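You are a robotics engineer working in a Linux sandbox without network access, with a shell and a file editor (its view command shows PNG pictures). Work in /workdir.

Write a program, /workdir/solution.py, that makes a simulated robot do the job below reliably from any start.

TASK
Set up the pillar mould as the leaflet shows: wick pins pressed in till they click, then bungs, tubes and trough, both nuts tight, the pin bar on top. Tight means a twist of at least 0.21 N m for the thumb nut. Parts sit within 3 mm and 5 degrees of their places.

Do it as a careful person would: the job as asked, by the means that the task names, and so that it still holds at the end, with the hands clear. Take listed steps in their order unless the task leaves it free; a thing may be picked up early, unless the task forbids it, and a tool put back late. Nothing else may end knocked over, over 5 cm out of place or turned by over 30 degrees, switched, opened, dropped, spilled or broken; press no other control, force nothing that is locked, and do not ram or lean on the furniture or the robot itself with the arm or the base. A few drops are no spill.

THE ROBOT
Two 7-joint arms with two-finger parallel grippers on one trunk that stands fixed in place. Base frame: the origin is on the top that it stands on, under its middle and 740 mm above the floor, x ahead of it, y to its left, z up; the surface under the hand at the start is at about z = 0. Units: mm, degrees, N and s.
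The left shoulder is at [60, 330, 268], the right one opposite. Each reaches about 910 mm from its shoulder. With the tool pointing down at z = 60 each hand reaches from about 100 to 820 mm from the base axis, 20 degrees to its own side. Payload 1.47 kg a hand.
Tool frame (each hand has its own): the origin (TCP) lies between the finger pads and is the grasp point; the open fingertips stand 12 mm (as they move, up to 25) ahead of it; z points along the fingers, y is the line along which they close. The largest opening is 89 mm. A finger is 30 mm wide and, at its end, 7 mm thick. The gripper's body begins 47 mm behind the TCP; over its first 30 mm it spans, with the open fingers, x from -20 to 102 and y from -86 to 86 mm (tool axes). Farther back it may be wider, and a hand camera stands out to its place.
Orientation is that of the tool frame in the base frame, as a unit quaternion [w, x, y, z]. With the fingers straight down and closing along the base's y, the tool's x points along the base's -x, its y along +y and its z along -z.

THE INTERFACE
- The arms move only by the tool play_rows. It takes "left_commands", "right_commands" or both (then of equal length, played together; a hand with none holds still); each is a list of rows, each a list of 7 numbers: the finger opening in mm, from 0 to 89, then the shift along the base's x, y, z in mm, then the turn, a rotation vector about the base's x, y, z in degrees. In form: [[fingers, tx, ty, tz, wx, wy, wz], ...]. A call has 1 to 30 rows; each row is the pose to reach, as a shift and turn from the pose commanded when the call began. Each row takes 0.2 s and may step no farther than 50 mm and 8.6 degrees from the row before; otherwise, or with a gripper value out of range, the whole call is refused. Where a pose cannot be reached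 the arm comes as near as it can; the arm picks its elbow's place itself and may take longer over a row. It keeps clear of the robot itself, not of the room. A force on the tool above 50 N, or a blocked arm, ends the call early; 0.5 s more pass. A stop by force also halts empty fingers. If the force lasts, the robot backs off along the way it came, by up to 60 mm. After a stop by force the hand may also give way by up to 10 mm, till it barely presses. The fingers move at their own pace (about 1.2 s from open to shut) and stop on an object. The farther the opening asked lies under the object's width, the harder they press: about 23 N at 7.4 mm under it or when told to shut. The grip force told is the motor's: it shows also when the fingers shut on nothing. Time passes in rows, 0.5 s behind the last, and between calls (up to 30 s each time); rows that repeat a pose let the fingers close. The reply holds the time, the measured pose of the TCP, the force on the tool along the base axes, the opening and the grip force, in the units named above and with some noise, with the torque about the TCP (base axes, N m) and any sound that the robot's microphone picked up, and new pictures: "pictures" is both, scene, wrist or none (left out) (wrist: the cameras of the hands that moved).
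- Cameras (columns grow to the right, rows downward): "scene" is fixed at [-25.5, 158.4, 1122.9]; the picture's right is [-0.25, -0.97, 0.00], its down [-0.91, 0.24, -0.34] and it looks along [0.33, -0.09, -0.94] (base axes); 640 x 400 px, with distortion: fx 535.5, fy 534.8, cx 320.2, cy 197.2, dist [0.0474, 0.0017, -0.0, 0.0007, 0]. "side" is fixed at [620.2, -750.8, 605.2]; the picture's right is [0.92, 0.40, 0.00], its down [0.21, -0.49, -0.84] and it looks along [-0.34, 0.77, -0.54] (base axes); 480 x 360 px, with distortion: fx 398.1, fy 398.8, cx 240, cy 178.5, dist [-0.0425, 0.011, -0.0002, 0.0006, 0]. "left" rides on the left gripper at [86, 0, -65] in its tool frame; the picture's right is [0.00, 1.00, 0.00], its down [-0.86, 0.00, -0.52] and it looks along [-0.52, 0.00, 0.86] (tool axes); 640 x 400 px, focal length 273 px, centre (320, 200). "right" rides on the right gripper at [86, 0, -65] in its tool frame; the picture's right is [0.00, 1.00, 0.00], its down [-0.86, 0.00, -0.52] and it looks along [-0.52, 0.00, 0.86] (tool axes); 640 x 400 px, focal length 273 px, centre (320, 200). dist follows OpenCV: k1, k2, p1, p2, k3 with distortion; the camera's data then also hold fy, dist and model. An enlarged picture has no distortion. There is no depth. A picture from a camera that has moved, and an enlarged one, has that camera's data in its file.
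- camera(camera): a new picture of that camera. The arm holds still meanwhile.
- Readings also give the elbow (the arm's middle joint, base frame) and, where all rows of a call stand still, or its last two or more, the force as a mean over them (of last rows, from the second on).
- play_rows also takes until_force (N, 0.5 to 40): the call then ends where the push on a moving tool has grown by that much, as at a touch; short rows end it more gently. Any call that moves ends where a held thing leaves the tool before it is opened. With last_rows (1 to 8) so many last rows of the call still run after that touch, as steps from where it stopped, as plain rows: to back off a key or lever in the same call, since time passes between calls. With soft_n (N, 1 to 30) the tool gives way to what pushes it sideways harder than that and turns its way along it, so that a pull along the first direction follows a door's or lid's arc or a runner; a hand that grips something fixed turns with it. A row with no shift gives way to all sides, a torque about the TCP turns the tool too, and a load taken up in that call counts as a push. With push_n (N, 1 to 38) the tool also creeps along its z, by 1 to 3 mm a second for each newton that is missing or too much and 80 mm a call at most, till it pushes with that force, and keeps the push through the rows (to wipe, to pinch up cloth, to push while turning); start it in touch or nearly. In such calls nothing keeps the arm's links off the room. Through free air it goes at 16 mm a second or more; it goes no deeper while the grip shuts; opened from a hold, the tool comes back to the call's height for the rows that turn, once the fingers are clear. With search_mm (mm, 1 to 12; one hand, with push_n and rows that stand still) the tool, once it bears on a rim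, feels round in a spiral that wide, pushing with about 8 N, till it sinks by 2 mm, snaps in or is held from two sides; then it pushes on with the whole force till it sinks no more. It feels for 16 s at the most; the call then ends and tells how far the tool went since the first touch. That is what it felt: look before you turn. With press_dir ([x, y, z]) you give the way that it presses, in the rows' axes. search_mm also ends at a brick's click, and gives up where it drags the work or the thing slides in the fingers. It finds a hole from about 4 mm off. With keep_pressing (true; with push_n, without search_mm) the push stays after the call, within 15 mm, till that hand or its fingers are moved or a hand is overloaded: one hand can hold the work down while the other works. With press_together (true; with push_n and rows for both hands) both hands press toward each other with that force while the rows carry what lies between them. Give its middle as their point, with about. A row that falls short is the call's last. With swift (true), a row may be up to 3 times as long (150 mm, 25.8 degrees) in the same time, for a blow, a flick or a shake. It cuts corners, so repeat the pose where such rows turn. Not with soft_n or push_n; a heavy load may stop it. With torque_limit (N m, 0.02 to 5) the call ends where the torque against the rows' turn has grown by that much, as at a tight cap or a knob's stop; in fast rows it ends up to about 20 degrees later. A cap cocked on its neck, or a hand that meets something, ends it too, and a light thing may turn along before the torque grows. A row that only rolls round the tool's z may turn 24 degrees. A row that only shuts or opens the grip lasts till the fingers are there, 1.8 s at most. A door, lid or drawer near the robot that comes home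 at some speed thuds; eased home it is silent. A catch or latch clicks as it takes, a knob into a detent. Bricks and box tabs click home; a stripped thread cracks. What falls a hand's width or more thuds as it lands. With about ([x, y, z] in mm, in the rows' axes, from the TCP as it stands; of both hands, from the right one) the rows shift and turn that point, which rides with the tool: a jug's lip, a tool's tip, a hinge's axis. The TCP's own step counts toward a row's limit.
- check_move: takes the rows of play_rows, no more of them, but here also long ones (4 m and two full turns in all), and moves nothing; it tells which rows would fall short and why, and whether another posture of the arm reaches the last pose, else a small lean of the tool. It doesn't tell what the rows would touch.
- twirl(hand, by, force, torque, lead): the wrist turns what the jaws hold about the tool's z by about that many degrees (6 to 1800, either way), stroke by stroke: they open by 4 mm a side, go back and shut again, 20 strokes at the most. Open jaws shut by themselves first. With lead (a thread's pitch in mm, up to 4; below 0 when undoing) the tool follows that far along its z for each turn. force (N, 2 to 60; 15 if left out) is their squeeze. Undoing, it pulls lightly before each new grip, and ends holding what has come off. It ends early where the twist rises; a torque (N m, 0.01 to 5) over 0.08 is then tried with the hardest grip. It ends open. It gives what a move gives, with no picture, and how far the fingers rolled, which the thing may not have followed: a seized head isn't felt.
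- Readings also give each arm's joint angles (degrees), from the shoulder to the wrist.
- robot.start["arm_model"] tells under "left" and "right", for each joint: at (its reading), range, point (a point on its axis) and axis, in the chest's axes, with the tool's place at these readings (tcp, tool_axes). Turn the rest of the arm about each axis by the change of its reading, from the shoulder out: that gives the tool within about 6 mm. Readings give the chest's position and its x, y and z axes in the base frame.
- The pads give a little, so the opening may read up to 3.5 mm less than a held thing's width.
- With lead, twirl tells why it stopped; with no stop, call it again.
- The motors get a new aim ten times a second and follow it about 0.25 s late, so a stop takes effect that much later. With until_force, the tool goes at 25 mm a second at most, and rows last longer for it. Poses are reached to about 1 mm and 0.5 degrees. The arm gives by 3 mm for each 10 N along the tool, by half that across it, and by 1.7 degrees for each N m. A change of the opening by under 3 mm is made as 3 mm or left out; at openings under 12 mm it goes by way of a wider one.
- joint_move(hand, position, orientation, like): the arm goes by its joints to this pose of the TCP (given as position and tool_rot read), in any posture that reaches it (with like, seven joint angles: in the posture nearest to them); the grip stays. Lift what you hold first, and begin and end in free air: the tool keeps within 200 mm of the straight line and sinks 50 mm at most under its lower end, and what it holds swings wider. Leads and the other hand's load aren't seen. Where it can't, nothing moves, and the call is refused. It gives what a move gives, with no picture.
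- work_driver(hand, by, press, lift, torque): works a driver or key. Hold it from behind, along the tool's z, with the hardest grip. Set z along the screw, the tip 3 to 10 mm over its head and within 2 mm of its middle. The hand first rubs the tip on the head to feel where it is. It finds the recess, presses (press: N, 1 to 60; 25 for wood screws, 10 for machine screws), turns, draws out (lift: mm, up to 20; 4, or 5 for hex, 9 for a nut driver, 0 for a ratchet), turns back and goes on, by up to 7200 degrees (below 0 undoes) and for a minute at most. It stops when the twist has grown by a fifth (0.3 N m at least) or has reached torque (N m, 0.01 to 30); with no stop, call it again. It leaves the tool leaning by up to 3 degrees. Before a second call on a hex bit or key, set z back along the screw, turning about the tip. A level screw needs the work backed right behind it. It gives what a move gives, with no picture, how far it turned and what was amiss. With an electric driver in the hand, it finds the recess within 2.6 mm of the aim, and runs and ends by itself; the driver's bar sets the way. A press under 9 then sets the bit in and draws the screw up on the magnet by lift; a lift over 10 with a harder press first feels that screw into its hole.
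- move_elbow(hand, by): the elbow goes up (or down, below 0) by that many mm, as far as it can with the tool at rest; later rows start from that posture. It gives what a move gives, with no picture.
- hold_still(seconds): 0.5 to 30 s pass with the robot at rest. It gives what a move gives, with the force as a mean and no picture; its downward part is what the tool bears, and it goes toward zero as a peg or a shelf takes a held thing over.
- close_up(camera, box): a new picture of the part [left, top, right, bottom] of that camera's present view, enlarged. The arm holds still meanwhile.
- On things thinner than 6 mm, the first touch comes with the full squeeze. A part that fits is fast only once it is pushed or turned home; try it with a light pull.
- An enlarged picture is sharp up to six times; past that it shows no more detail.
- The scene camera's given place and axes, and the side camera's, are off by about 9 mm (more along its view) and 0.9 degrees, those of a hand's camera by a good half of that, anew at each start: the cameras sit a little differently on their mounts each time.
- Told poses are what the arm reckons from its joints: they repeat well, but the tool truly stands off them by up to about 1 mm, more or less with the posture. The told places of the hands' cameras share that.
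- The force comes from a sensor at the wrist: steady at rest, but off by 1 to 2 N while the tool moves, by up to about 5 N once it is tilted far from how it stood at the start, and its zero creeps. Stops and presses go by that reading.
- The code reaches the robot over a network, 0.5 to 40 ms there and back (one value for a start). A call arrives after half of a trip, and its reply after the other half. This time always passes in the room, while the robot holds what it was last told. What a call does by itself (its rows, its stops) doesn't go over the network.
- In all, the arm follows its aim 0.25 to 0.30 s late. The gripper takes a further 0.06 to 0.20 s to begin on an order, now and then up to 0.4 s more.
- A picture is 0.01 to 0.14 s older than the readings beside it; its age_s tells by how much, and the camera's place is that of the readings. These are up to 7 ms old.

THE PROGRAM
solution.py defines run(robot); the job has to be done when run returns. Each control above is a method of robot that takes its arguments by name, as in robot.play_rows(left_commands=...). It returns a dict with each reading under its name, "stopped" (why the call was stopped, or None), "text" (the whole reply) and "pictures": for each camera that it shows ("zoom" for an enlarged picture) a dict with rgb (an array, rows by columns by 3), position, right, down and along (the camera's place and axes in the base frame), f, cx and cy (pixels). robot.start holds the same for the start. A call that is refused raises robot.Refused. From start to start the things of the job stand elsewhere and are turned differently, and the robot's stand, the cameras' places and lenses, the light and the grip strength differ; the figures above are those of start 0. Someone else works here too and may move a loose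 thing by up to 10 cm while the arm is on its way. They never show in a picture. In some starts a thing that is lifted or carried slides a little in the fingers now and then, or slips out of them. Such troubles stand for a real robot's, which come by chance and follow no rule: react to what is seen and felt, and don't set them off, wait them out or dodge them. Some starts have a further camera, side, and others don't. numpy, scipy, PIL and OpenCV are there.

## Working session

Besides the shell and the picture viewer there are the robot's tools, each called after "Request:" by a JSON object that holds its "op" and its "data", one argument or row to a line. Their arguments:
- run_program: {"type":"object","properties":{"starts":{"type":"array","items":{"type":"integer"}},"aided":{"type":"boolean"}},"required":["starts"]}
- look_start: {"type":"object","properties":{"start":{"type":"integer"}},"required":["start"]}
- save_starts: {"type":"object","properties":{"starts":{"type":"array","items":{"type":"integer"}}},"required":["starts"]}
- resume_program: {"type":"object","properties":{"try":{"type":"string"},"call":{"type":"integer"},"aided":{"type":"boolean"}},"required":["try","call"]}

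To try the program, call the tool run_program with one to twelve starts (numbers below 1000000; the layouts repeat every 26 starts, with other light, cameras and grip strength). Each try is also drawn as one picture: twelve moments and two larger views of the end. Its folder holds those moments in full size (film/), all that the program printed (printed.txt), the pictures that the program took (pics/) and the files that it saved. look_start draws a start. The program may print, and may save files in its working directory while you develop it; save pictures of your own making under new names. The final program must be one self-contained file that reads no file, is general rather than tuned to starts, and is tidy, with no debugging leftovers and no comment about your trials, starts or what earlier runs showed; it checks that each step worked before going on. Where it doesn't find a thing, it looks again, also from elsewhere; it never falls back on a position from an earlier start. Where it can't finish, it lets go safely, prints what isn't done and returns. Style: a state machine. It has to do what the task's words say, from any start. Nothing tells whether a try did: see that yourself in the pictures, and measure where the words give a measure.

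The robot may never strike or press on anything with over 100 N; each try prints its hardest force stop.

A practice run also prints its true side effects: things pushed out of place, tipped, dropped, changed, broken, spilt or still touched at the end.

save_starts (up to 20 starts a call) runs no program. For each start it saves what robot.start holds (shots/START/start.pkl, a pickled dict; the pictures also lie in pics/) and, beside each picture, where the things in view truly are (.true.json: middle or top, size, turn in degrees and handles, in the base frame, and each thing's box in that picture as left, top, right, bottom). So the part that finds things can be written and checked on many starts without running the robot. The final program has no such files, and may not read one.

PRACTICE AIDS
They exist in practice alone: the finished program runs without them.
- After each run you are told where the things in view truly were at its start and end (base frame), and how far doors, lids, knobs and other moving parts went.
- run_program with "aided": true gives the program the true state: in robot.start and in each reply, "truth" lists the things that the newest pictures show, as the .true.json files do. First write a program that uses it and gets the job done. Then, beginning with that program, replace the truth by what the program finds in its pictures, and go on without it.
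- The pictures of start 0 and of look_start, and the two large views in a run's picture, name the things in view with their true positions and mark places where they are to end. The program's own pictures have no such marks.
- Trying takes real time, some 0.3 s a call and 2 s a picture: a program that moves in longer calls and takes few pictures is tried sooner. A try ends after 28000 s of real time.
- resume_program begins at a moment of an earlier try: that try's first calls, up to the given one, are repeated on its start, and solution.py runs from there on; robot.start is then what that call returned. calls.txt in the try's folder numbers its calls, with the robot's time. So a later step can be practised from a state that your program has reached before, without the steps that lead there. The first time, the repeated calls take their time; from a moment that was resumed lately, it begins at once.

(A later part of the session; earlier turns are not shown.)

```bash
cd /workdir && cat src/c_find.py src/c_pose.py
```

```text
# ---------------------------------------------------------------- finding things

def tints(colours):
    """Red against green, green against blue, and brightness, as logarithms."""
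    logs = np.log(colours + 8)
    return np.stack([logs[..., 0] - logs[..., 1], logs[..., 1] - logs[..., 2], logs[..., 1]], -1)


def wood_tint(rgb):
    """The tint of the table top, which is what most of the warm pixels show."""
    tint = tints(cv2.blur(rgb, (5, 5))[::4, ::4]).reshape(-1, 3)
    wooden = tint[(tint[:, 0] > 0.15) & (tint[:, 1] > 0.15) & (tint[:, 2] > 3.7)]
    return np.median(wooden if len(wooden) > 100 else tint, axis=0)


def qualities(colours, wood):
    """How red, tan, grey and so on these colours are: 0 for the table, about 1 for a part."""
    tint = tints(colours)
    reddish, golden, light = tint[..., 0], tint[..., 1], tint[..., 2] - wood[2]
    hue = golden - reddish * wood[1] / wood[0]
    grey = np.clip((0.7 - (reddish + golden) / (wood[0] + wood[1])) / 0.45, 0, 1)
    green = np.clip((0.25 * golden + wood[0] - 0.33 - reddish) / 0.15, 0, 1)
    glare = np.clip((light - 0.5) / 0.3, 0, 1)
    tan = np.minimum(hue / 0.13, (wood[0] + 0.02 - reddish) / 0.1)
    return {"red": -hue / 0.6, "tan": tan * (1 - grey), "grey": grey, "green": green * (1 - glare),
            "brass": np.maximum((hue - 0.15) / 0.3 * (1 - grey), glare), "dark": (-light - 0.3) / 0.6}


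def overhead(views, centre, half, step):
    """Qualities of the level patch round centre, as most of the views see them, and their places."""
    layers = {}
    for view in views:
        colours, places = view.plan(centre, half, step)
        unseen = ~view.shows(places) | view.behind_fingers(places)
        for name, layer in qualities(cv2.GaussianBlur(colours, (0, 0), 0.6), view.wood).items():
            layers.setdefault(name, []).append(np.where(unseen, np.inf, np.clip(layer, 0, 1)))
    seen = np.isfinite(layers["red"]).sum(0)
    middle = np.stack([np.maximum(seen - 1, 0) // 2, seen // 2]).clip(0, len(views) - 1)
    maps = {name: np.where(seen > 0, np.take_along_axis(np.sort(stack, 0), middle, 0).mean(0), 0).astype(np.float32)
            for name, stack in layers.items()}
    return dict(maps, seen=seen > 0), places


def band(layer, step, inner, outer):
    """The mean of a layer between two radii round each cell."""
    reach = int(outer / step) + 1
    distance = np.hypot(*np.mgrid[-reach:reach + 1, -reach:reach + 1]) * step
    kernel = np.clip((outer - distance) / step + 0.5, 0, 1) * np.clip((distance - inner) / step + 0.5, 0, 1)
    return cv2.filter2D(layer, -1, kernel / kernel.sum())


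def round_score(kind, maps, step):
    """How well each cell does as the middle of this round thing."""
    if kind is BUNG:
        return band(maps["red"], step, 3, 13) - band(maps["red"], step, 22, 28)
    if kind is NUT:
        return band(maps["brass"], step, 5, 13) - band(maps["brass"], step, 20, 26)
    rim = band(maps["grey"], step, 14, 16) - band(maps["grey"], step, 18, 21)
    hollow = band(maps["dark"], step, -1, 12) - band(maps["dark"], step, 14.5, 16)
    return 1.5 * np.minimum(rim, hollow)


def long_score(kind, maps, step, yaw):
    """How well each cell does as the middle of this long thing, lying at this yaw."""
    layer = maps[{BASE: "green", BLOCK: "tan", BAR: "tan"}.get(kind, "grey")]
    side = int(np.hypot(*layer.shape))
    spin = np.array([heading(yaw + 90), heading(yaw)])[:, 1::-1]
    warp = np.c_[spin, side / 2 - spin @ (np.array(layer.shape[::-1]) - 1) / 2]
    upright = cv2.warpAffine(np.dstack([layer, maps["seen"]]).astype(np.float32), warp, (side, side))

    def mean(length, width, along=0.0, across=0.0):
        box = cv2.blur(upright, (2 * round(width / step / 2 - 0.5) + 1, 2 * round(length / step / 2 - 0.5) + 1))
        return np.roll(box[..., 0] / (0.3 + 0.7 * np.maximum(box[..., 1], 0.45)), (-round(along / step), -round(across / step)), (0, 1))

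    near, far = (mean(kind.length, 10, across=way * (kind.width / 2 + 10)) for way in (1, -1))
    ends = sum(mean(20, kind.width, along=way * (kind.length / 2 + 12)) for way in (1, -1))
    flanks = near + 1 - far if kind is LEAFLET else np.maximum(near, far)
    score = mean(kind.length, kind.width - 2) - 0.15 * ends - flanks
    return cv2.warpAffine(score, warp, layer.shape[::-1], flags=cv2.INTER_LINEAR | cv2.WARP_INVERSE_MAP)


def search(kind, views, centre, half, least=0.5):
    """Poses where this kind of thing stands in the level patch round centre, the likeliest first."""
    step = 3.0 if kind.long else 1.5
    level = {TROUGH: 6.0, BUNG: 15.0}.get(kind, kind.height)
    maps, places = overhead(views, centre + level * UP, np.add(half, kind.length / 2 + 15), step)
    yaws = np.arange(0, 180, 2.5) if kind.long else [0.0]
    scores = np.array([long_score(kind, maps, step, yaw) if kind.long else round_score(kind, maps, step) for yaw in yaws])
    score, which = scores.max(0), scores.argmax(0)
    score[(np.abs(places - at(centre, 0))[..., :2] > half).any(-1)] = 0
    score *= score == maximum_filter(score, 7)
    found = []
    for cell in np.argsort(-score, axis=None)[:np.count_nonzero(score > least)]:
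        place = places.reshape(-1, 3)[cell]
        if all(apart(place, other.centre) > max(0.6 * kind.length, 28) for other in found):
            found.append(Pose(at(place, centre[2]), float(yaws[which.flat[cell]])))
    return found


def table_edge(views):
    """How far to the left the table top is seen to reach: a wall may stand right behind it."""
    layers = []
    for view in views:
        colours, places = view.plan(np.array([330.0, 680.0, 0.0]), (200, 300), 2.0)
        unseen = ~view.shows(places) | view.behind_fingers(places)
        layers.append(np.ma.array(tints(colours)[..., :2].sum(-1), mask=unseen))
    colour = np.ma.vstack(layers)
    profile = np.where(colour.count(0) > 40, np.ma.median(colour, axis=0).filled(0), 0)
    return float(places[0, np.cumsum(profile - 0.68 * np.median(profile[:40])).argmax(), 1])



# ---------------------------------------------------------------- things that have fallen

FLANKS = {PIN: 3.6, TUBE: 15.5}
BORES = {BUNG: (5.5, 2.25), NUT: (3.7, 3.7)}


def climb(score, middles, axes, length, reach):
    """Improves poses by random steps that shrink from reach mm; gives the best one and its score."""
    chance = np.random.default_rng(0)
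    for size in np.geomspace(reach, 0.25, 30):
        steps = chance.normal(0, size, (2, len(axes), max(24, 400 // len(axes)), 3))
        steps[:, :, 0] = 0
        middles, axes = middles[:, None] + 0.6 * steps[0], unit(axes[:, None] + steps[1] * 2 / length)
        values = score(middles.reshape(-1, 3), axes.reshape(-1, 3), size).reshape(steps.shape[1:3])
        kept = np.argsort(-values.max(1))[:max(len(values) * 7 // 8, 1)]
        middles, axes = (part[kept, values[kept].argmax(1)] for part in (middles, axes))
    return middles[0], axes[0], float(values.max())


def lump_layers(view, kind):
    """Where the picture has the colour of a bung or a nut (0 to 1), and the logarithm of its red."""
    colours = cv2.GaussianBlur(view.rgb, (0, 0), 0.8)
    quality = qualities(colours, view.wood)
    mask = 2 * quality["red"] - 0.3
    if kind is NUT:
        mask = np.clip((np.log((colours[..., 1] + 2) / (colours[..., 2] + 2)) - view.wood[1] - 0.32) / 0.3, 0, 1)
        mask = np.maximum(mask, quality["brass"] * np.minimum(8 * cv2.GaussianBlur(mask, (0, 0), view.f / 60), 1))
    return np.clip(mask, 0, 1).astype(np.float32), np.log(colours[..., 0] + 8)


def lump_score(kind, views, layers, middles, axes, blur):
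    """How well the outline and the bore of a bung or nut in these poses fit the pictures."""
    heights, radii = (np.array(RIMS[kind]) - [kind.height / 2, 0]).T
    total = 0.0
    for view, (mask, light) in zip(views, layers):
        sight = unit(middles[0] - view.place)
        across = unit(np.cross(sight, view.axes[1]))
        ways = heading(np.arange(0, 360, 15.0))[:, :2] @ np.array([across, np.cross(sight, across)])
        along, facing = axes @ ways.T, -axes @ sight
        spokes = ways - along[..., None] * axes[:, None]
        rim = (along[..., None] * heights + np.linalg.norm(spokes, axis=-1)[..., None] * radii).argmax(-1)
        spokes = unit(spokes)
        points = middles[:, None] + heights[rim, None] * axes[:, None] + radii[rim, None] * spokes
        for step in (0.5 + 0.4 * blur, 1.5 + blur):
            total += (view.sample(points - step * ways, mask) - 0.5 * view.sample(points + step * ways, mask)).mean(1) / 2
        end = (middles + np.sign(facing)[:, None] * axes * kind.height / 2)[:, None]
        bore = np.take(BORES[kind], (facing > 0).astype(int))[:, None, None]
        inside, outside = (view.sample(end + radius * spokes[:, ::2], light) for radius in (0.6 * bore, bore + 1.2 + 0.6 * blur))
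        total += 0.4 * np.minimum(2 * np.abs(facing), 1) * (np.clip((outside - inside) / 0.6, -1, 1).mean(1) - 0.4)
    lowest = (middles[:, 2:] + axes[:, 2:] * heights - np.hypot(axes[:, :1], axes[:, 1:2]) * radii).min(1)
    return total / len(views) + 0.03 * np.minimum(lowest + 1.5, 0)


def find_lumps(kind, views, centre, half):
    """Bungs or nuts round centre, however they lie, as (middle, axis, score)."""
    layers = [lump_layers(view, kind) for view in views]
    side, heights = np.arange(-half, half + 1, 3.0), np.arange(4, 150, 3.0)
    grid = at(centre, 0) + np.stack(np.meshgrid(side, side, heights, indexing="ij"), -1)
    axes = unit(np.array([way for way in product((-1, 0, 1), repeat=3) if any(way)] + 3 * [UP, -UP]))
    found, hints, untried = [], [mask.copy() for mask, _ in layers], np.ones(grid.shape[:3], bool)
    for _ in range(8):
        hull = np.sort([view.sample(grid.reshape(-1, len(heights), 3), hint) for view, hint in zip(views, hints)], 0)
        hull = (0.4 * hull[0] + 0.6 * hull[1]).reshape(untried.shape)
        peak, bulk = best_place((gaussian_filter(hull, 2.2) - 0.6 * gaussian_filter(hull, (8, 8, 2))) * untried, grid)
        if bulk < 0.22:
            break
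        middle, axis, score = climb(partial(lump_score, kind, views, layers), np.tile(peak, (len(axes), 1)), axes, 40, 4.0)
        found.append((middle, axis, score))
        untried &= np.linalg.norm(grid - peak, axis=-1) > 14
        for view, hint in zip(views, hints) if score > 0.75 else ():
            cv2.circle(hint, view.project(middle).astype(int).tolist(), int(17 / view.grain(middle)), 0, -1)
    return found


def unlike(one, other):
    """How far apart two tints are; 1 is a plain difference."""
    return np.linalg.norm((one - other) * [5.0, 5.0, 1.6], axis=-1)


def streak(kind, middle, left, right, wood):
    """From 0 to 1: whether these tints are bare metal that stands out from what is on both sides."""
    metal = np.clip((0.8 - (middle[..., 0] + middle[..., 1]) / (wood[0] + wood[1])) / 0.4, 0, 1)
    if kind is PIN:
        return metal * np.tanh(np.minimum(unlike(middle, left), unlike(middle, right)))
    return metal * np.prod([np.tanh(np.maximum((middle - side) @ [0, -2.5, 2.5], 0)) for side in (left, right)], 0) ** 0.5


def rod_score(kind, views, middles, axes, blur):
    """How well a pin or tube in these poses follows an even streak of bare metal that stops at both ends."""
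    radius, half = kind.width / 2, kind.height / 2
    stations = np.r_[np.linspace(2 + blur - half, half - 2 - blur, 16), -half - 2 - blur, half + 2 + blur, -half - 9, half + 9]
    line, scores = middles[:, None] + stations[:, None] * axes[:, None], []
    for view in views:
        across = unit(np.cross(axes, middles - view.place))[:, None]
        face = np.cross(axes[:, None], across)
        left, right = (tints(view.sample(line + way * FLANKS[kind] * across)) for way in (-1, 1))
        lanes = np.array([tints(view.sample(line + radius * (share * across + np.sqrt(1 - share ** 2) * face))) for share in (-0.4, 0, 0.4)])
        found = streak(kind, lanes, left, right, view.wood).mean(0)
        if kind is PIN:
            scores.append(found[:, :16].mean(1) + 0.15 * (found[:, [0, 15]].mean(1) - 3 * found[:, 16:].mean(1)))
        else:
            even = np.exp(-1.5 * unlike(lanes[:, :, :16], np.median(lanes[:, :, :16], axis=2, keepdims=True)).mean(0))
            ends = np.tanh(unlike(lanes[:, :, [0, 15]], lanes[:, :, 16:18])) * even[:, [0, 15]]
            scores.append(0.7 * (found[:, :16] * even).mean(1) + 0.4 * ends.mean((0, 2)))
    lowest = middles[:, 2] - half * np.abs(axes[:, 2]) - radius * np.hypot(axes[:, 0], axes[:, 1])
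    return 0.7 * np.mean(scores, 0) + 0.3 * np.min(scores, 0) + 0.03 * np.minimum(lowest + 0.5, 0)


def streaks_in(view, kind, centre, half):
    """Where this picture, laid flat, shows streaks as long as a pin or tube: their ends, the likeliest first."""
    step, count, found = FLANKS[kind] / 4, round(kind.height / 4), []
    along, across = np.arange(-half, half, 4.0), np.arange(-half, half, step)
    for yaw in np.arange(0, 180, 1.5 if kind is PIN else 6):
        places = at(centre, 12) + along[:, None, None] * heading(yaw) + across[None, :, None] * heading(yaw + 90)
        tint = tints(cv2.blur(view.sample(places), (1, 3)))
        layer = streak(kind, tint, np.roll(tint, 4, 1), np.roll(tint, -4, 1), view.wood) * view.shows(places)
        score = 2.5 * cv2.blur(layer, (3, count)) - 2.25 * cv2.blur(layer, (3, count * 3 // 2))
        peaks = (score == maximum_filter(score, (count, 9))) & (score > 0.15)
        found += [(value, place, yaw) for value, place in zip(score[peaks], places[peaks])]
    kept = []
    for _, place, yaw in sorted(found, key=lambda one: -one[0]):
        if all(abs(wrap(yaw - way, 180)) > 12 or apart(place, other) > 0.4 * kind.height for other, way in kept):
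            kept.append((place, yaw))
    return [place + np.outer([-0.5, 0.5], kind.height * heading(yaw)) for place, yaw in kept[:4]]


def find_rods(kind, views, centre, half):
    """Pins or tubes that lie round centre, as (middle, axis, score)."""
    score, found = partial(rod_score, kind, views), []
    heights = np.array(list(product(np.r_[0:30:2.0, 30:70:4.0] + kind.width / 2, repeat=2)))
    for view in views:
        for ends in streaks_in(view, kind, centre, half + 0.8 * kind.height):
            first, second = (view.at_height(end, z[:, None]) for end, z in zip(ends, heights.T))
            middles, axes = (first + second) / 2, unit(second - first)
            best = np.argsort(-score(middles, axes, 5))[:6]
            found.append(climb(score, middles[best], axes[best], kind.height, 2 + kind.width / 6))
    return found


def find_standing_tubes(views, centre, half):
    """Tubes that stand round centre, on the table or on something, as (middle, axis, score)."""
    layers = [overhead(views, at(centre, z + TUBE.height), half + 25, 1.0) for z in np.arange(0, 40, 2.0)]
    score = np.array([round_score(TUBE, maps, 1.0) for maps, _ in layers])
    peaks = (score == maximum_filter(score, (41, 25, 25))) & (score > 0.5)
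    tops = np.array([places for _, places in layers])[peaks]
    return [(top - TUBE.height / 2 * UP, UP, value) for top, value in zip(tops, score[peaks])]


def locate(kind, views, centre, half, strictness=1.0):
    """The things of this kind that views from several sides show round centre, the likeliest first."""
    if len(views) < 2:
        return []
    if kind.long:
        return [Thing(pose.centre, pose.yaw, kind) for z in (0, kind.seat) for pose in search(kind, views, at(centre, z), half, 0.4)]
    found = (find_lumps if kind in BORES else find_rods)(kind, views, centre, half)
    found += find_standing_tubes(views, centre, half) if kind is TUBE else []
    things = []
    for middle, axis, score in sorted(found, key=lambda one: -one[2]):
        if score > strictness * (0.55 if kind is TUBE else 0.67) and all(apart(middle, other.middle()) > 15 for other in things):
            foot = middle - kind.height / 2 * axis
            level = next((z for z in (0, BASE.height, BLOCK.height) if abs(foot[2] - z) < 2.5), foot[2])
            things.append(Thing(at(middle, level), 0.0, kind) if axis[2] > 0.97 else Fallen(foot, bearing(axis), kind, axis))
    return things


def is_pointed(view, end, outward):
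    return bool(outward is not None)  # TODO
```

```bash
cd /workdir && cat src/d_arm.py src/e_upright.py
```

```text
# ---------------------------------------------------------------- the arms

class Chain:
    """One arm's kinematics, from the model that the robot gives at the start."""

    def __init__(self, start, name):
        model, chest = start["arm_model"][name], np.array(start["chest position"], float)
        to_base = np.array(start["chest axes"], float).T
        self.zero, self.limits = np.array(model["at"], float), np.array(model["range"], float)
        self.points = np.array(model["point"], float) @ to_base.T + chest
        self.axes = np.array(model["axis"], float) @ to_base.T
        self.axes /= np.linalg.norm(self.axes, axis=1, keepdims=True)
        self.tcp = to_base @ model["tcp"] + chest
        self.tool = Rotation.from_matrix(to_base @ np.array(model["tool_axes"], float).T).as_matrix()

    def forward(self, joints):
        """The joints' points and axes, the TCP and the tool's axes at these angles."""
        turns = turn(self.axes * (joints - self.zero)[:, None])
        spin, shift, points, axes = np.eye(3), np.zeros(3), [], []
        for point, axis, own in zip(self.points, self.axes, turns):
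            points.append(spin @ point + shift)
            axes.append(spin @ axis)
            spin = spin @ own
            shift = points[-1] - spin @ point
        return np.array(points), np.array(axes), spin @ self.tcp + shift, spin @ self.tool

    def inverse(self, place, tool, seed, locked=2):
        """Angles near the seed that reach the pose without rolling the upper arm, or None."""
        joints = np.array(seed, float)
        freedom = np.where(np.arange(7) == locked, 0.02, 1.0)
        for _ in range(40):
            points, axes, tcp, now = self.forward(joints)
            miss = np.r_[(place - tcp) / 300, np.radians(turn_of(tool @ now.T))]
            if np.linalg.norm(miss) < 1e-3:
                joints[6] = wrap(joints[6])
                inside = (joints > self.limits[:, 0] + 2) & (joints < self.limits[:, 1] - 2)
                return joints if inside.all() else None
            slope = np.vstack([np.cross(axes, tcp - points).T / 300, axes.T]) * freedom
            step = np.degrees(freedom * (slope.T @ np.linalg.solve(slope @ slope.T + 1e-3 * np.eye(6), miss)))
            joints += step * min(1.0, 25 / np.abs(step).max())
        return None


class Stuck(Exception):
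    """The job cannot go on."""


class Slipped(Exception):
    """The held thing has left the fingers."""


class Hand:
    """One arm with its gripper and camera. It keeps the pose last commanded as its aim."""

    def __init__(self, robot, name, sounds):
        self.robot, self.name, self.side = robot, name, 1 if name == "left" else -1
        self.chain = Chain(robot.start, name)
        self.shoulder = at(self.chain.points[0], 0)
        self.mount, self.wood, self.opening, self.loaded, self.sounds = np.zeros(6), None, 89.0, False, sounds
        self.read(robot.start)
        self.aim, self.aim_tool = self.place, self.tool

    def read(self, reply):
        w, x, y, z = reply[self.name + "_tool_rot"]
        self.place, self.tool = np.array(reply[self.name + "_position"], float), Rotation.from_quat([x, y, z, w]).as_matrix()
        self.joints, self.gap = np.array(reply[self.name + "_joint angles"], float), reply[self.name + "_finger_gap"]
        self.stopped, self.text = reply["stopped"], reply["text"]
        self.touched = "as much as was asked" in self.text
        self.sounds += re.findall(r"\w+", " ".join(re.findall(r"heard: (.*)", self.text)))
        if self.loaded and ("left the tool" in self.text or self.gap < self.opening + 1.5):
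            self.aim, self.aim_tool, self.loaded = self.place, self.tool, False
            raise Slipped

    def follow(self, reply, place, tool, straight=True):
        """Takes in the reply to a move toward this pose, and tells whether the hand got there.

        The motors ignore the last millimetre of a move, so only a miss across its way corrects the aim.
        """
        way = place - self.aim
        self.read(reply)
        miss, twist = self.place - place, turn_of(self.tool @ tool.T)
        short = way * (miss @ way) / max(way @ way, 1.0)
        arrived = not self.stopped and np.linalg.norm(miss) < 4 and np.linalg.norm(twist) < 2
        if arrived:
            trust = (0.3 if np.linalg.norm(miss - short) < 1 else 0.7) * (straight and np.linalg.norm(way) > 5)
            self.aim, self.aim_tool = place + trust * (miss - short), turn(trust * twist) @ tool
        elif self.touched and np.linalg.norm(twist) < 2:
            self.aim, self.aim_tool = place + short, tool
        else:
            self.aim, self.aim_tool = self.place, self.tool
        return arrived

    def is_at(self, place, tool):
        return np.linalg.norm(place - self.aim) < 1.5 and np.linalg.norm(turn_of(tool @ self.aim_tool.T)) < 0.7

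    def eye(self):
        return self.place + self.tool @ (CAMERA_AT + self.mount[:3])

    def azimuth(self, place):
        return bearing(place - self.shoulder)

    def posture(self, place, tool):
        """The joint angles for this pose with the arm in an upright plane, or None."""
        return self.chain.inverse(place, tool, [-self.side * self.azimuth(place), -10, 0, 140, 0, 50, 0])

    def row(self, place, tool):
        return [float(value) for value in (self.opening, *(place - self.aim), *turn_of(tool @ self.aim_tool.T))]

    def reaches(self, places, tool):
        reply = self.robot.check_move(**{self.name + "_commands": [self.row(place, tool) for place in places]})
        return "fall short" not in reply["text"]

    def move(self, place, tool=None, step=40.0, **options):
        """Goes straight to the pose, step mm a row; False where it was stopped or fell short."""
        tool = self.aim_tool if tool is None else tool
        while True:
            whole = np.array(self.row(place, tool))
            if np.abs(whole[1:]).max() < 0.12:
                return True
            count = int(max(1, np.ceil(np.linalg.norm(whole[1:4]) / step), np.ceil(np.linalg.norm(whole[4:]) / 7.5)))
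            rows = [np.r_[whole[0], whole[1:] * k / count] for k in range(1, min(count, 30) + 1)]
            reply = self.robot.play_rows(**{self.name + "_commands": [row.tolist() for row in rows]}, **options)
            arrived = self.follow(reply, self.aim + rows[-1][1:4], turn(rows[-1][4:]) @ self.aim_tool)
            if not arrived or count <= 30:
                return arrived

    def feel(self, place, tool=None, force=4.0, step=5.0):
        """Goes slowly to the pose; False where it touched something on the way."""
        return self.move(place, tool, step, until_force=force)

    def push(self, place, tool, force):
        """Presses down for a moment, steering back to this pose, off which the load bends the arm."""
        shift, twist = at(place - self.place, 0), turn_of(tool @ self.tool.T)
        rows = [[self.opening, *map(float, share * np.r_[shift, twist])] for share in (0.4, 0.8, 1, 1)]
        self.read(self.robot.play_rows(**{self.name + "_commands": rows}, push_n=force, press_dir=[0, 0, -1]))
        self.aim, self.aim_tool = at(self.aim + shift, self.place[2]), turn(twist) @ self.aim_tool

    def swing(self, place, tool):
        """Goes by the joints to the pose; False where the arm finds no way."""
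        x, y, z, w = Rotation.from_matrix(tool).as_quat().tolist()
        try:
            reply = self.robot.joint_move(hand=self.name, position=place.tolist(), orientation=[w, x, y, z],
                                          like=self.posture(place, tool).tolist())
        except self.robot.Refused:
            self.stopped = None
            return False
        if not reply["stopped"]:
            self.read(reply)
            reply = self.robot.hold_still(seconds=0.5)
        return self.follow(reply, place, tool, straight=False)

    def grip(self, opening):
        self.opening, self.loaded = float(opening), False
        self.read(self.robot.play_rows(**{self.name + "_commands": [self.row(self.aim, self.aim_tool)] * 2}))

    def twirl(self, **options):
        self.read(self.robot.twirl(hand=self.name, **options))
        self.aim, self.aim_tool, self.opening = self.place, self.tool, float(self.gap)

    def look(self, target=None, span=None):
        """A picture: the whole view, or enlarged so that it shows span mm round the target."""
        seen = None if target is None else (turn(self.mount[3:]) @ CAMERA_AXES
                                            @ (self.tool.T @ (target - self.place) - CAMERA_AT - self.mount[:3]))
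        size = 40 if seen is None else int(np.clip(np.ceil(FOCAL * span / max(seen[2], 1) / 5), 7, 40))
        if size == 40:
            reply = self.robot.camera(camera=self.name)
        else:
            half = size * np.array([8, 5])
            middle = np.clip(PICTURE / 2 + FOCAL * seen[:2] / seen[2], half, PICTURE - half).astype(int)
            reply = self.robot.close_up(camera=self.name, box=[*map(int, middle - half), *map(int, middle + half)])
        view = View(reply["pictures"][self.name if size == 40 else "zoom"], self.place, self.gap, self.mount)
        if self.wood is not None:
            view.wood[:2] = self.wood
        return view




class Rescuer(Planner):
    """Plans for things that have fallen: stand them up, or first lay them where there is room for that."""
    STATIONS = {PIN: (105, 118, 90, 67, 40), BUNG: (3,), TUBE: (62, 45, 75, 25), NUT: (18,)}    # where along it a part is gripped
    SINKS = {PIN: (12, 8, 2), BUNG: (13, 8, 3, -1.5), TUBE: (13, 8, 3, -2), NUT: (12, 8, 2, -2)}    # how far the fingertips go under that
    TIPPINGS = {PIN: (0,), BUNG: (12, 28), TUBE: (0,), NUT: (0, 10)}                            # how far from upright it may be left

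    def turns(self, thing):
        """Ways to hold and tip the thing, as (cost, yaw, lean, tipping, whether that raises it)."""
        tilt, kind = thing.tilt(), thing.kind
        across = [(thing.yaw, 1), (thing.yaw + 180, -1)]
        every = [(yaw, way) for yaw in range(0, 360, 20) for way in (1, -1)]
        amounts = [(0, 85), (4, 70)] if tilt > 135 else [(short / 4, max(tilt - short, 0)) for short in self.TIPPINGS[kind]]
        for lean in (35, 25, 15, 0, -15, -30, -45, -55) + (45, 8, -8) * (kind is PIN):
            for (yaw, way), (cost, amount) in product(every if tilt > 160 else across, amounts):
                end = lean + way * amount
                if -66 < end < 60 and (thing.sure or kind is not PIN):
                    yield cost + max(abs(lean + 8), abs(end + 8)) / 5 - 9, yaw, lean, way * amount, True
            for yaw, way in every[::2] if kind in BORES else across:
                askew = abs(wrap(yaw - thing.yaw, 180)) * (tilt < 160)
                yield 25 + abs(lean) / 4 + 0.1 * askew, yaw, lean, way * (tilt - 90) * (kind is PIN), False

    def is_firm(self, thing, pad, tool, raises):
        """Whether the pads have enough of the thing when its gripped point is at this place from the fingertips."""
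        if thing.kind is PIN:
            shaft = pad + np.arange(-30, 30)[:, None] * (thing.axis @ tool)
            return np.count_nonzero((np.abs(shaft[:, 0]) < 15) & (shaft[:, 2] < 0)) > (13 if raises else 7)
        return abs(pad[0]) < 12.5 and pad[2] < -3 or not (pad[0] or raises)

    def grips(self, thing):
        """Plans without a hand or an end for every grip that clears the things round it, the best first."""
        kind, points, ranked = thing.kind, self.room.obstacles(thing, thing, 180), []
        for side in (thing, thing.end_for_end()) if kind is TUBE else (thing,):
            for (cost, yaw, lean, tipping, raises), station in product(self.turns(side), self.STATIONS[kind]):
                if raises and station < {PIN: 85, TUBE: 40}.get(kind, 0):
                    continue
                tool, point = attitude(yaw, lean), side.point(z=station)
                deepest = max(point[2] - self.room.floor(point) - 1.5, 2)
                cost += abs(station - (self.STATIONS[kind][0] if raises else kind.height / 2)) / 8
                sinks = {min(sink, deepest) for sink in self.SINKS[kind]}
                for sink, play, slide in product(sinks, (14, 8), (0, -7, 7) if kind in BORES else (0,)):
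                    inset, opening = sink / (abs(tool[2, 0]) - tool[2, 2]), kind.width + play
                    pad = np.array([np.sign(lean) * (15 - inset), 0, -inset]) + slide * heading(yaw) @ tool
                    grip = point - tool @ (pad + [0, 0, finger_reach(kind.width)])
                    if self.is_firm(side, pad, tool, raises) and grip[2] - hand_depths(tool, opening)[1] > 8:
                        room = min(hand_clearance(points[points[:, 2] > point[2] - sink + 0.5], grip, tool, opening), 10)
                        if room >= 1.5:
                            ranked.append((cost - room + (abs(slide) - play - sink) / 2,
                                           Rescue(None, side, lean, yaw, 0.0, room, None, grip, opening, tipping)))
        return [plan for _, plan in sorted(ranked, key=lambda one: one[0])]

    def allows(self, hand, place, tool, points):
        """Whether the hand can come straight down to this pose."""
        high = at(place, CARRY_HEIGHT)
        return (all(self.room.admits(hand, spot, tool, np.zeros(3)) for spot in (place, high))
                and min(hand_clearance(points, place + rise * UP, tool, 20) for rise in (40, 70, 100)) > 0
                and self.room.wrist_is_clear(hand, place, tool, points) and self.room.staging(hand, high, tool) is not None)

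    def moved(self, plan, tool):
        """The held thing with the TCP at the origin and the tool turned to this attitude."""
        spin = tool @ attitude(plan.yaw, plan.lean).T
        return Fallen(spin @ (plan.thing.centre - plan.grip), bearing(spin @ plan.thing.axis), plan.thing.kind, spin @ plan.thing.axis)

    def into_socket(self, plan):
        for slot in sorted((slot for slot in SOCKETS if (PIN, slot) not in self.room.fitted), key=abs):
            target = self.room.seated(PIN, slot)
            points = self.room.obstacles(target, None, 400)
            for way in (90, -90, 70, -70, 110, -110, 50, -50, 130, -130, 30, -30, 150, -150):
                tool = attitude(target.yaw + way, plan.end_lean)
                place = target.centre - self.moved(plan, tool).centre
                if hand_clearance(points, place, tool, PIN.opening) > self.FAIR and self.allows(plan.hand, place, tool, points):
                    return replace(plan, end_yaw=target.yaw + way, slot=slot)
        return None

    def onto_rest(self, plan, known_as):
        """A plan that lays the pin across a long thing, where the fingers can get a deep enough grip to raise it."""
        rests = [other for other in (self.room.block, *self.room.loose) if other.kind.long]
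        places = [(rest, share * (rest.kind.length - 60), rest.yaw + way) for share, way, rest in
                  product((0.1, -0.1, 0.3, -0.3, 0.5, -0.5), (90, -90, 60, -60, 120, -120), rests)]
        for rest, along, yaw in sorted(places, key=lambda one: abs(wrap(one[2] - one[0].yaw - 90, 180)) - one[0].kind.width / 4):
            middle = rest.point(along, rest.kind.height + PIN.width / 2)
            laid = Fallen(middle - PIN.height / 2 * heading(yaw), yaw, PIN, heading(yaw), True)
            points, end_yaw = self.room.obstacles(laid, known_as, 400), yaw + plan.yaw - plan.thing.yaw
            tool, above = attitude(end_yaw, plan.end_lean), points[points[:, 2] > middle[2] - 1.5]
            drop = middle - self.moved(plan, tool).middle()
            if (laid.outline_distance(above).min() > 20 and hand_clearance(above, drop, tool, plan.opening + 6) > self.FAIR
                    and hand_clearance(points, drop + 2 * UP, tool, plan.opening) > 0 and self.allows(plan.hand, drop, tool, points)):
                room = copy(self.room)
                room.loose = [other for other in room.loose if other is not known_as] + [laid]
                if Rescuer(room, self.refused).rescue(laid, onward=True):
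                    return replace(plan, end_yaw=end_yaw, spot=laid, drop=drop)
        return None

    def onto_table(self, plan, known_as):
        hand = plan.hand
        within_reach = (spot for spot in self.spots(known_as, 50) if 200 < apart(spot.centre, hand.shoulder) < 560)
        for spot in islice(within_reach, 0, 60, 3):
            points, outward = self.room.obstacles(spot, known_as, 400), hand.azimuth(spot.centre)
            aligned = outward + 180 if plan.tipping else outward + plan.yaw - plan.thing.yaw
            for yaw in aligned + np.array([0, 35, -35, 70, -70]):
                tool = attitude(yaw, plan.end_lean)
                held, (tips, body) = self.moved(plan, tool), hand_depths(tool, plan.opening)
                drop = at(spot.centre - held.middle(), max(tips, -held.surface()[:, 2].min()))
                if (drop[2] - body > 6 and hand_clearance(points, drop, tool, plan.opening) > self.FAIR
                        and self.allows(hand, drop, tool, points)):
                    return replace(plan, end_yaw=yaw, spot=spot, drop=drop)
        return None

    def rescue(self, thing, onward=False):
        """The best plan for this fallen thing, or None; onward asks for one that takes a pin straight to a socket."""
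        points, failed = self.room.obstacles(thing, thing, 400), Counter()
        hands = sorted(self.room.hands, key=lambda hand: abs(apart(thing.middle(), hand.shoulder) - 380))
        for grip, hand in product(self.grips(thing), hands):
            tool, attempt = attitude(grip.yaw, grip.lean), (hand, round(grip.yaw), grip.lean, grip.tipping)
            raised = self.moved(grip, attitude(0, grip.end_lean)).tilt() < 1
            if (failed[attempt] < 2 and (raised or not onward) and apart(grip.grip, hand.shoulder) < 760
                    and not self.was_refused(hand, thing, grip.lean, grip.yaw)):
                failed[attempt] += 1
                plan = replace(grip, hand=hand)
                if self.allows(hand, plan.grip, tool, points):
                    plan = self.onto_table(plan, thing) if thing.kind is not PIN else self.into_socket(plan) if raised else self.onto_rest(plan, thing)
                    if plan:
                        return plan
        return None

    def openings(self, thing, points):
        """Strokes that take the thing past what is round it to where there is more room, as (cost, bearing, length)."""
        under = points[(thing.outline_distance(points) < 0) & (points[:, 2] < thing.middle()[2] + 10), 2]
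        level = max(thing.surface()[:, 2].min() + 3, under.max(initial=0) + 1)
        beside = points[points[:, 2] > level]
        least = min(thing.outline_distance(beside).min(initial=0), 0) - 1.5
        for way in np.r_[0:360:20, thing.yaw + np.arange(0, 360, 90)]:
            for length in range(5, 80, 5):
                gaps, place = thing.outline_distance(beside - length * heading(way)), thing.middle() + length * heading(way)
                if gaps.min(initial=0) < least:
                    break
                if length in (20, 35, 55, 75) and place[0] > 40:
                    yield 0.1 * length - (gaps - 0.15 * np.minimum(beside[:, 2], 150)).min(initial=45), way, length

    def shove(self, thing):
        """The best plan that moves a thing which cannot be gripped toward the open, or None."""
        points, body = self.room.obstacles(thing, thing, 400), thing.surface()
        near = points[thing.outline_distance(points) < 230]
        hands = sorted(self.room.hands, key=lambda hand: abs(apart(thing.middle(), hand.shoulder) - 380))
        shares = (0.5, 0.15, 0.85) if isinstance(thing, Fallen) and thing.kind in FLANKS else (0.5,)
        options = [(cost + abs(lean) / 6 + 4 * bool(twist % 180) + 12 * abs(share - 0.5) + 1.2 * overlap, way, length, way + twist, lean, share, overlap)
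                   for cost, way, length in sorted(self.openings(thing, near))[:24] for twist in (0, 90, 180, 270, 45, 135, 225, 315)
                   for lean in (0, 20, -20, 38, -38, -55) for share in shares for overlap in (0, 10, 22)]
        barred = set()
        for _, way, length, yaw, lean, share, overlap in sorted(options):
            tool, forward, point = attitude(yaw, lean), heading(way), thing.point(z=share * thing.kind.height)
            tip = tool @ [15 * np.sign(lean), 0, finger_reach(0)]
            lane = body[np.abs((body - point) @ heading(way + 90)) < 8]
            back = ((point - lane) @ forward).max() + 3 + 9 * abs(tool[:, 1] @ forward) + 16 * abs(tool[:, 0] @ forward) * (not lean) - overlap
            low = max(self.room.floor(point) + 0.5, lane[:, 2].min() + 0.2 * thing.kind.width - 0.5)
            starts = at(point - back * forward, low) - tip + np.arange(0, 36 if overlap else 1, 3.0)[:, None] * UP
            free = hand_gaps(body - starts[:, None], tool, 0).min(1) > (-3 if overlap else 1)
            start = starts[free.argmax()]
            stroke = (min(length, 28) if free.argmax() else length + 3) * forward
            higher = near[near[:, 2] > start[2] + tip[2] - 0.3]
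            if free.any() and start[2] - hand_depths(tool, 0)[1] > 8 and all(
                    hand_clearance(higher, start + part * stroke, tool, 0) > 1.5 for part in (0, 1, 0.33, 0.66)):
                for hand in hands:
                    attempt = hand, round(yaw % 360 / 10), lean
                    if attempt not in barred and not self.was_refused(hand, thing, lean, yaw):
                        barred.add(attempt)
                        if all(self.allows(hand, place, tool, points) for place in (start, start + stroke)):
                            return Shove(hand, thing, lean, yaw, yaw, 0.0, None, start, stroke, bool(free.argmax()))
        return None
```

```bash
cd /workdir && cat src/e_room.py
```

```text
# ---------------------------------------------------------------- the room and the plans

def hand_boxes(opening):
    """The gripper as boxes in the tool frame that run back from it: least and most x, most y, and most z."""
    inner, reach = opening / 2, finger_reach(opening)
    corner, behind = (np.interp(opening, [0, 28, 62, 89], values) for values in ([56, 65, 78, 87], [40, 44, 56, 68]))
    return np.array([
        [-16, 16, inner + 8, reach], [-16, 16, inner + 13, reach - 9], [-16, 16, inner + 18, reach - 38],  # fingers
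        [-8, 8, (inner + 18 + corner) / 2, (reach - behind) / 2 - 12], [-8, 8, corner, 8 - behind],        # their links
        [-22, 22, 50, -47], [-38, 38, 52, -90], [-56, 0, 17, -80], [-48, 48, 48, -150],                    # the body
        [75, 108, 22, -63], [0, 108, 15, -98]]).T                                                          # the camera


HAND_CORNERS = np.array([(x, y, front) for low_x, high_x, half_y, front in (*hand_boxes(70).T, (75, 108, 22, -120))
                         for x in (low_x, high_x) for y in (-half_y, half_y)])


def hand_gaps(points, tool, opening):
    """How far each of these points, given from the TCP, stays from the gripper and from its way there."""
    low_x, high_x, half_y, front = hand_boxes(opening)
    x, y, z = np.moveaxis(points @ tool, -1, 0)[..., None]
    beyond = np.stack([np.maximum(low_x - x, x - high_x), np.abs(y) - half_y, np.maximum(z - front, -300 - z)])
    return (np.linalg.norm(np.maximum(beyond, 0), axis=0) + np.minimum(beyond.max(0), 0)).min(-1)


def hand_clearance(points, place, tool, opening):
    return float(hand_gaps(points - place, tool, opening).min(initial=99))


def hand_depths(tool, opening):
    """How far the fingertips, and the rest of the gripper, reach under the TCP."""
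    low_x, high_x, _, front = hand_boxes(opening)
    depths = -front * tool[2, 2] - np.minimum(low_x * tool[2, 0], high_x * tool[2, 0])
    return depths[0], depths[3:].max()


def grasp_path(thing, tool):
    """The TCP's places on its way to grip a thing: at carrying height, just over it, and at the grip."""
    kind = thing.kind
    grip = thing.point(z=kind.tip) - tool @ [-19 * tool[2, 0], 0, finger_reach(kind.gap)]
    over = grip + max(30, kind.height - kind.tip + 14) * UP
    return over + tool[:, 2] * max(CARRY_HEIGHT - over[2], 0) / tool[2, 2], over, grip


def load_clearance(points, thing, tool):
    """How far these points stay from a thing that is drawn away along a leaning tool."""
    high, over, grip = grasp_path(thing, tool)
    points = points[:, None] - (np.linspace(over, high, 16) - grip)
    beside, under = np.maximum(thing.outline_distance(points), 0), np.minimum(points[..., 2] - thing.centre[2], 0)
    return float(np.hypot(beside, under).min(initial=99))


class Room:
    """What is known of the table: the mould, the loose things, the leaflet and the wall."""

    def __init__(self, hands):
        self.hands, self.base, self.block, self.leaflet = hands, None, None, None
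        self.edge, self.loose, self.fitted = COLUMNS[0, 1] + 170, [], set()

    def seated(self, kind, slot, foot=None):
        return Thing(self.base.point(slot, kind.seat if foot is None else foot), self.base.yaw, kind)

    def ahead(self, kind):
        """The room as it will be when this kind's turn comes."""
        room, earlier = copy(self), ORDER[:ORDER.index(kind)]
        room.fitted = {(other, slot) for other in earlier for slot in other.slots}
        room.loose = [thing for thing in self.loose if thing.kind not in earlier]
        return room

    def standing(self):
        """Everything on the table but the leaflet."""
        mould = [self.seated(kind, slot) for kind, slots in ((POST, STUDS), (SOCKET, SOCKETS)) for slot in slots]
        return [thing for thing in (self.base, self.block, *mould, *(self.seated(*part) for part in self.fitted), *self.loose) if thing]

    def missing(self, kind):
        """How many things of this kind are neither on the mould nor known to lie anywhere."""
        return len(kind.slots) - sum(thing.kind is kind for thing in self.standing())

    def accounts_for(self, found):
        """Whether what was taken for a thing is one that is known, or only the edge of a long one."""
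        ends = np.array([found.centre, found.point(z=found.kind.height)])
        return any(apart(other.middle(), found.middle()) < 15 if other.kind is found.kind else
                   found.kind is PIN and other.kind is TROUGH and np.abs(other.outline_distance(ends)).max() < 5
                   for other in self.standing())

    def floor(self, place):
        """The height of the flat top that is under this place."""
        tops = [other.point(z=other.kind.height)[2] for other in self.standing() if other.kind.long and other.outline_distance(place) < 0]
        return max([top for top in tops if top < place[2] + 2], default=0.0)

    def settled(self, pin, pointing):
        """A lying pin as found, made level where it lies on a flat top, and turned to the way it is known to point."""
        middle, axis = pin.middle(), pin.axis
        level = self.floor(middle + 2 * UP) + PIN.width / 2
        if abs(pin.tilt() - 90) < 2.5 and middle[2] < level + 3:
            middle, axis = at(middle, level), heading(pin.yaw)
        axis = axis if axis @ pointing >= 0 else -axis
        return Fallen(middle - PIN.height / 2 * axis, bearing(axis), PIN, axis, axis @ pointing > 0.7)

    def obstacles(self, thing, known_as=None, within=230):
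        """Points on all that stands near this thing, but for itself and what it is threaded on."""
        points = [other.surface() for other in self.standing() if other is not known_as and (
            other.kind.long or other in self.loose or isinstance(thing, Fallen)
            or apart(other.centre, thing.centre) > max(thing.kind.width / 2 - 2, 3))]
        ring = heading(np.arange(0, 360, 12.0))
        for z in np.arange(10, 350, 20.0):
            points += [at(column, z) + (54 if 20 < z < 190 else 66) * ring for column in COLUMNS]
            points.append(z * UP + (52 if z < 120 else 30) * ring)
        along, z = (grid.ravel() for grid in np.meshgrid(np.arange(-150, 151, 15.0), np.arange(5, 350, 25.0)))
        points += [np.c_[thing.centre[0] + along, np.full(len(z), self.edge + WALL_GAP), z], np.c_[np.full(len(z), BACK_WALL), thing.centre[1] + along, z]]
        if self.leaflet:
            along, z = (grid.reshape(-1, 1) for grid in np.meshgrid(np.linspace(-220, 220, 45), np.linspace(0, 235, 24)))
            points.append(self.leaflet.point(along, z, LEAFLET.width / 2 - 0.65 * z))
        points = np.vstack(points)
        return points[thing.outline_distance(points) < within]

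    def arm_is_clear(self, hand, joints, corners=HAND_CORNERS):
        """Whether the arm at these angles keeps off the walls, the mast and the other arm's resting place."""
        points, axes, tcp, tool = hand.chain.forward(joints)
        housings = np.vstack([points[[3, 5]] + 85 * np.abs(axes[[3, 5]]), tcp - 290 * tool[:, 2]]) + 50
        extremes = np.vstack([housings, tcp + corners @ tool.T])[:, :2]
        line = np.vstack([np.linspace(points[3], points[5], 5), points[6], tcp - 70 * tool[:, 2]])
        other = COLUMNS[(1 + hand.side) // 2]
        return ((extremes + 12 < [BACK_WALL, self.edge + WALL_GAP]).all()
                and np.hypot(line[:, 0], line[:, 1]).min() > 105 and np.hypot(*(line - other)[:, :2].T).min() > 245)

    def wrist_is_clear(self, hand, place, tool, obstacles):
        """Whether the wrist and forearm of a leaning hand keep off the table and these points."""
        points, axes, _, _ = hand.chain.forward(hand.posture(place, tool))
        balls = np.vstack([np.linspace(points[5], points[3], 6), points[5] + np.outer([-50, 50], axes[5]), place - 250 * tool[:, 2]])
        return min(balls[:, 2].min(), np.linalg.norm(obstacles[:, None] - balls, axis=-1).min(initial=99)) > 66

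    def admits(self, hand, place, tool, corners=HAND_CORNERS):
        joints = hand.posture(place, tool)
        return joints is not None and abs(joints[6]) < 162 and joints[3] > 38 and self.arm_is_clear(hand, joints, corners)

    def staging(self, hand, place, tool):
        """The nearest place from which the arm can swing freely, or None."""
        outward = hand.azimuth(place)
        shifts = [(length * (1 + abs(np.sin(np.radians(way)))), length * heading(outward + way))
                  for length in range(30, 300, 30) for way in range(0, 360, 30)]
        for _, shift in [(0, 0)] + sorted(shifts, key=lambda one: one[0]):
            spot = place + shift
            if (spot[0] > 150 and min(apart(spot, column) for column in COLUMNS) > 265
                    and apart(spot, hand.shoulder) < 620
                    and all(self.admits(hand, place + share * shift, tool) for share in (1, 0.7, 0.5, 0.3)[:1 + 3 * np.any(shift)])):
                return spot
        return None

    def outlook(self, hand, outward, radius=380.0, lean=-15.0):
        """A pose high over the table, turned outward by this much or as nearly as the room allows."""
        for angle in sorted(range(-80, 75, 5), key=lambda angle: abs(angle - outward)):
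            angle *= hand.side
            place, tool = at(hand.shoulder + radius * heading(angle), 380), attitude(angle + 180, lean)
            if self.admits(hand, place, tool):
                break
        return place, tool


@dataclass
class Plan:
    """Which hand takes which thing, how its tool stands at both ends, and how much room that leaves."""
    hand: Hand
    thing: Thing
    lean: float
    yaw: float
    end_yaw: float
    room: float
    spot: Thing = None      # where the thing is set down on the way; None where it goes to the mould

    @property
    def end_lean(self):
        return self.lean


@dataclass
class Rescue(Plan):
    """A plan for a fallen thing, which the hand grips low down and tips toward upright."""
    grip: np.ndarray = None
    opening: float = 0.0
    tipping: float = 0.0
    drop: np.ndarray = None     # the TCP's place when the thing or a finger meets what it is put on
    slot: float = None          # the socket that a pin goes to

    @property
    def end_lean(self):
        return self.lean + self.tipping


@dataclass
class Shove(Plan):
    """A plan to push a thing into the open with the shut fingers, or to draw it there by its top."""
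    start: np.ndarray = None
    stroke: np.ndarray = None
    on_top: bool = False


class Planner:
    """Chooses grips that keep the hand clear of everything, and a stop on the way where one is needed."""
    LEAST, FAIR, AMPLE = 2.0, 6.0, 14.0
    LEANS = (0.0, -15.0, 15.0, -30.0, 30.0, 40.0)

    LOWEST = {PIN: -2.0, BUNG: 72.0}    # how low the foot of a held part is taken, where that is not its seat

    def __init__(self, room, refused):
        self.room, self.refused = room, refused

    def was_refused(self, hand, thing, lean, yaw):
        return any(hand is who and lean == how and apart(thing.middle(), where) < 15 and abs(wrap(yaw - way)) < 25
                   for who, how, where, way in self.refused)

    def stance(self, hand, thing, lean, yaws, points):
        """The roomiest of these yaws at which the hand reaches the thing, as (room, yaw), or None."""
        if not 70 < apart(thing.centre, hand.shoulder) < 740:
            return None
        ranked = []
        for yaw in yaws:
            if not self.was_refused(hand, thing, lean, yaw):
                tool = attitude(yaw, lean)
                room = min(self.AMPLE, hand_clearance(points, grasp_path(thing, tool)[2], tool, thing.kind.opening),
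                           load_clearance(points, thing, tool) if lean and thing in self.room.loose else 99)
                ranked.append((room - 0.02 * abs(wrap(yaw - hand.azimuth(thing.centre) - 180)), room, yaw))
        for _, room, yaw in sorted(ranked, reverse=True):
            tool = attitude(yaw, lean)
            high, _, grip = grasp_path(thing, tool)
            if (room >= self.LEAST and all(self.room.admits(hand, place, tool) for place in (grip, high, (grip + high) / 2))
                    and self.room.staging(hand, high, tool) is not None):
                return room, yaw
        return None

    def vantages(self, place):
        """A hand, and three of its poses from which it sees this place from well apart."""
        best = (0.0, None, ())
        for hand in sorted(self.room.hands, key=lambda hand: abs(apart(place, hand.shoulder) - 330)):
            poses = []
            for yaw, back in product(hand.azimuth(place) + 180 + np.arange(-140, 141, 20), (110, 200, 20)):
                spot, tool = at(place - back * heading(yaw), CARRY_HEIGHT), attitude(yaw)
                eye = spot + tool @ CAMERA_AT
                if (min(apart(point, column) for point in np.linspace(place, eye, 12) for column in COLUMNS) > 65
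                        and min(apart(spot, column) for column in COLUMNS) > 200 and np.hypot(*spot[:2]) > 150
                        and self.room.admits(hand, spot, tool) and self.room.staging(hand, spot, tool) is not None):
                    poses.append((spot, tool, eye, abs(back - 110) + 0.1 * abs(apart(spot, hand.shoulder) - 380)))
            for trio in combinations(poses, 3):
                spread = min(250, *(apart(a[2], b[2]) for a, b in combinations(trio, 2))) - 0.2 * sum(one[3] for one in trio)
                best = max(best, (spread, hand, [one[:2] for one in trio]), key=lambda choice: choice[0])
            if best[0] > 190:
                break
        return best[1:]

    def on_mould(self, thing):
        """A plan to grip a thing that is on the mould."""
        ways = (0, 180) if thing.kind.long else (30, -30, 150, -150)
        for hand in sorted(self.room.hands, key=lambda hand: abs(apart(thing.centre, hand.shoulder) - 380)):
            stance = self.stance(hand, thing, 0.0, [thing.yaw + way for way in ways], np.zeros((0, 3)))
            if stance:
                return Plan(hand, thing, 0.0, stance[1], stance[1], stance[0])
        raise Stuck("the mould is out of reach")

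    def leans(self, kind):
        return self.LEANS[:3] if kind.long else self.LEANS

    def pick_yaws(self, thing):
        if thing.kind is PIN:
            return [thing.yaw + way for way in range(0, 360, 15) if abs(wrap(way, 180)) > 20]
        return [thing.yaw, thing.yaw + 180] if thing.kind.long else list(range(0, 360, 15))

    def direct(self, thing, slot, known_as=None):
        """The best plan that takes the thing straight to its place on the mould, or None."""
        kind, plans = thing.kind, []
        target = self.room.seated(kind, slot, self.LOWEST.get(kind))
        here = self.room.obstacles(thing, known_as or thing)
        there = self.room.obstacles(target) if not kind.long else np.zeros((0, 3))
        ways = (0, 180) if kind.long else (30, -30, 150, -150) if kind is not NUT else (60, -60, 120, -120)
        for lean in self.leans(kind) if kind is PIN or kind.long else (0.0,):
            for hand in self.room.hands:
                pick = self.stance(hand, thing, lean, self.pick_yaws(thing), here)
                fit = pick and self.stance(hand, target, lean, [target.yaw + way for way in ways], there)
                if fit:
                    plans.append(Plan(hand, thing, lean, pick[1], fit[1], pick[0]))
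            if any(plan.room >= self.FAIR for plan in plans):
                break
        return max(plans, default=None, key=lambda plan: plan.room - 0.02 * max(
            apart(place, plan.hand.shoulder) for place in (thing.centre, target.centre)))

    def spots(self, thing, margin=20):
        """Free places on the table for this thing to stand, the nearest first."""
        base = self.room.base
        spots = [Thing(base.point(along, 0, across), base.yaw, thing.kind)
                 for along in range(-450, 451, 25) for across in range(-240, 241, 15)]
        fallen = [other for other in self.room.loose if isinstance(other, Fallen) and other is not thing]
        for spot in sorted(spots, key=lambda spot: apart(spot.centre, thing.middle())):
            if (130 < spot.centre[0] < 540 and min(apart(spot.centre, column) for column in COLUMNS) > 250
                    and spot.surface()[:, 1].max() < self.room.edge - 60 - margin
                    and all(spot.outline_distance(other.surface()).min() > 80 for other in fallen)
                    and spot.outline_distance(self.room.obstacles(spot, thing)).min(initial=99) > margin):
                yield spot

    def landings(self, hand, thing, lean):
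        """Free places where this hand can stand the thing, each with the tool's yaw there."""
        for spot in self.spots(thing):
            drop = self.stance(hand, spot, lean, self.pick_yaws(spot), self.room.obstacles(spot, thing))
            if drop and drop[0] >= self.FAIR:
                yield spot, drop[1]

    def relay(self, thing, slot, least):
        """A plan that sets the thing down where it can be taken to the mould when its turn comes, or None."""
        here = self.room.obstacles(thing, thing)
        later = Planner(self.room.ahead(thing.kind), self.refused) if thing.kind.long else self
        for lean in self.leans(thing.kind):
            for hand in sorted(self.room.hands, key=lambda hand: apart(thing.centre, hand.shoulder)):
                pick = self.stance(hand, thing, lean, self.pick_yaws(thing), here)
                for spot, yaw in self.landings(hand, thing, lean) if pick and pick[0] >= least else ():
                    onward = later.direct(spot, slot, thing)
                    if onward and onward.room >= self.FAIR + 4:
                        return Plan(hand, thing, lean, pick[1], yaw, pick[0], spot)
        return None

    def make_room(self, kind):
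        """A plan that moves a long thing which the growing mould would put out of reach, or None."""
        for thing in self.room.loose:
            if thing.kind.long and ORDER.index(thing.kind) > ORDER.index(kind):
                plan = Planner(self.room.ahead(thing.kind), self.refused).direct(thing, 0.0)
                if not plan or plan.room < self.FAIR:
                    plan = self.relay(thing, 0.0, self.FAIR if kind in (PIN, BUNG) else self.LEAST)
                    if plan:
                        return plan
        return None

    def plan(self, kind, slot):
        """The best way to bring a thing of this kind to this place on the mould, or None."""
        target = self.room.seated(kind, slot)
        things = sorted((thing for thing in self.room.loose if thing.kind is kind and not isinstance(thing, Fallen)),
                        key=lambda thing: apart(thing.centre, target.centre))
        best = None
        for thing in things:
            plan = self.direct(thing, slot)
            if plan and (not best or plan.room - abs(plan.lean) > best.room - abs(best.lean)):
                best = plan
            if best and best.room >= self.AMPLE and not best.lean:
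                break
        if kind is PIN or best and best.room >= self.FAIR:
            return best
        leasts = (self.FAIR,) if best else (self.FAIR, self.LEAST)
        return next(filter(None, (self.relay(thing, slot, least) for least in leasts for thing in things)), best)
```

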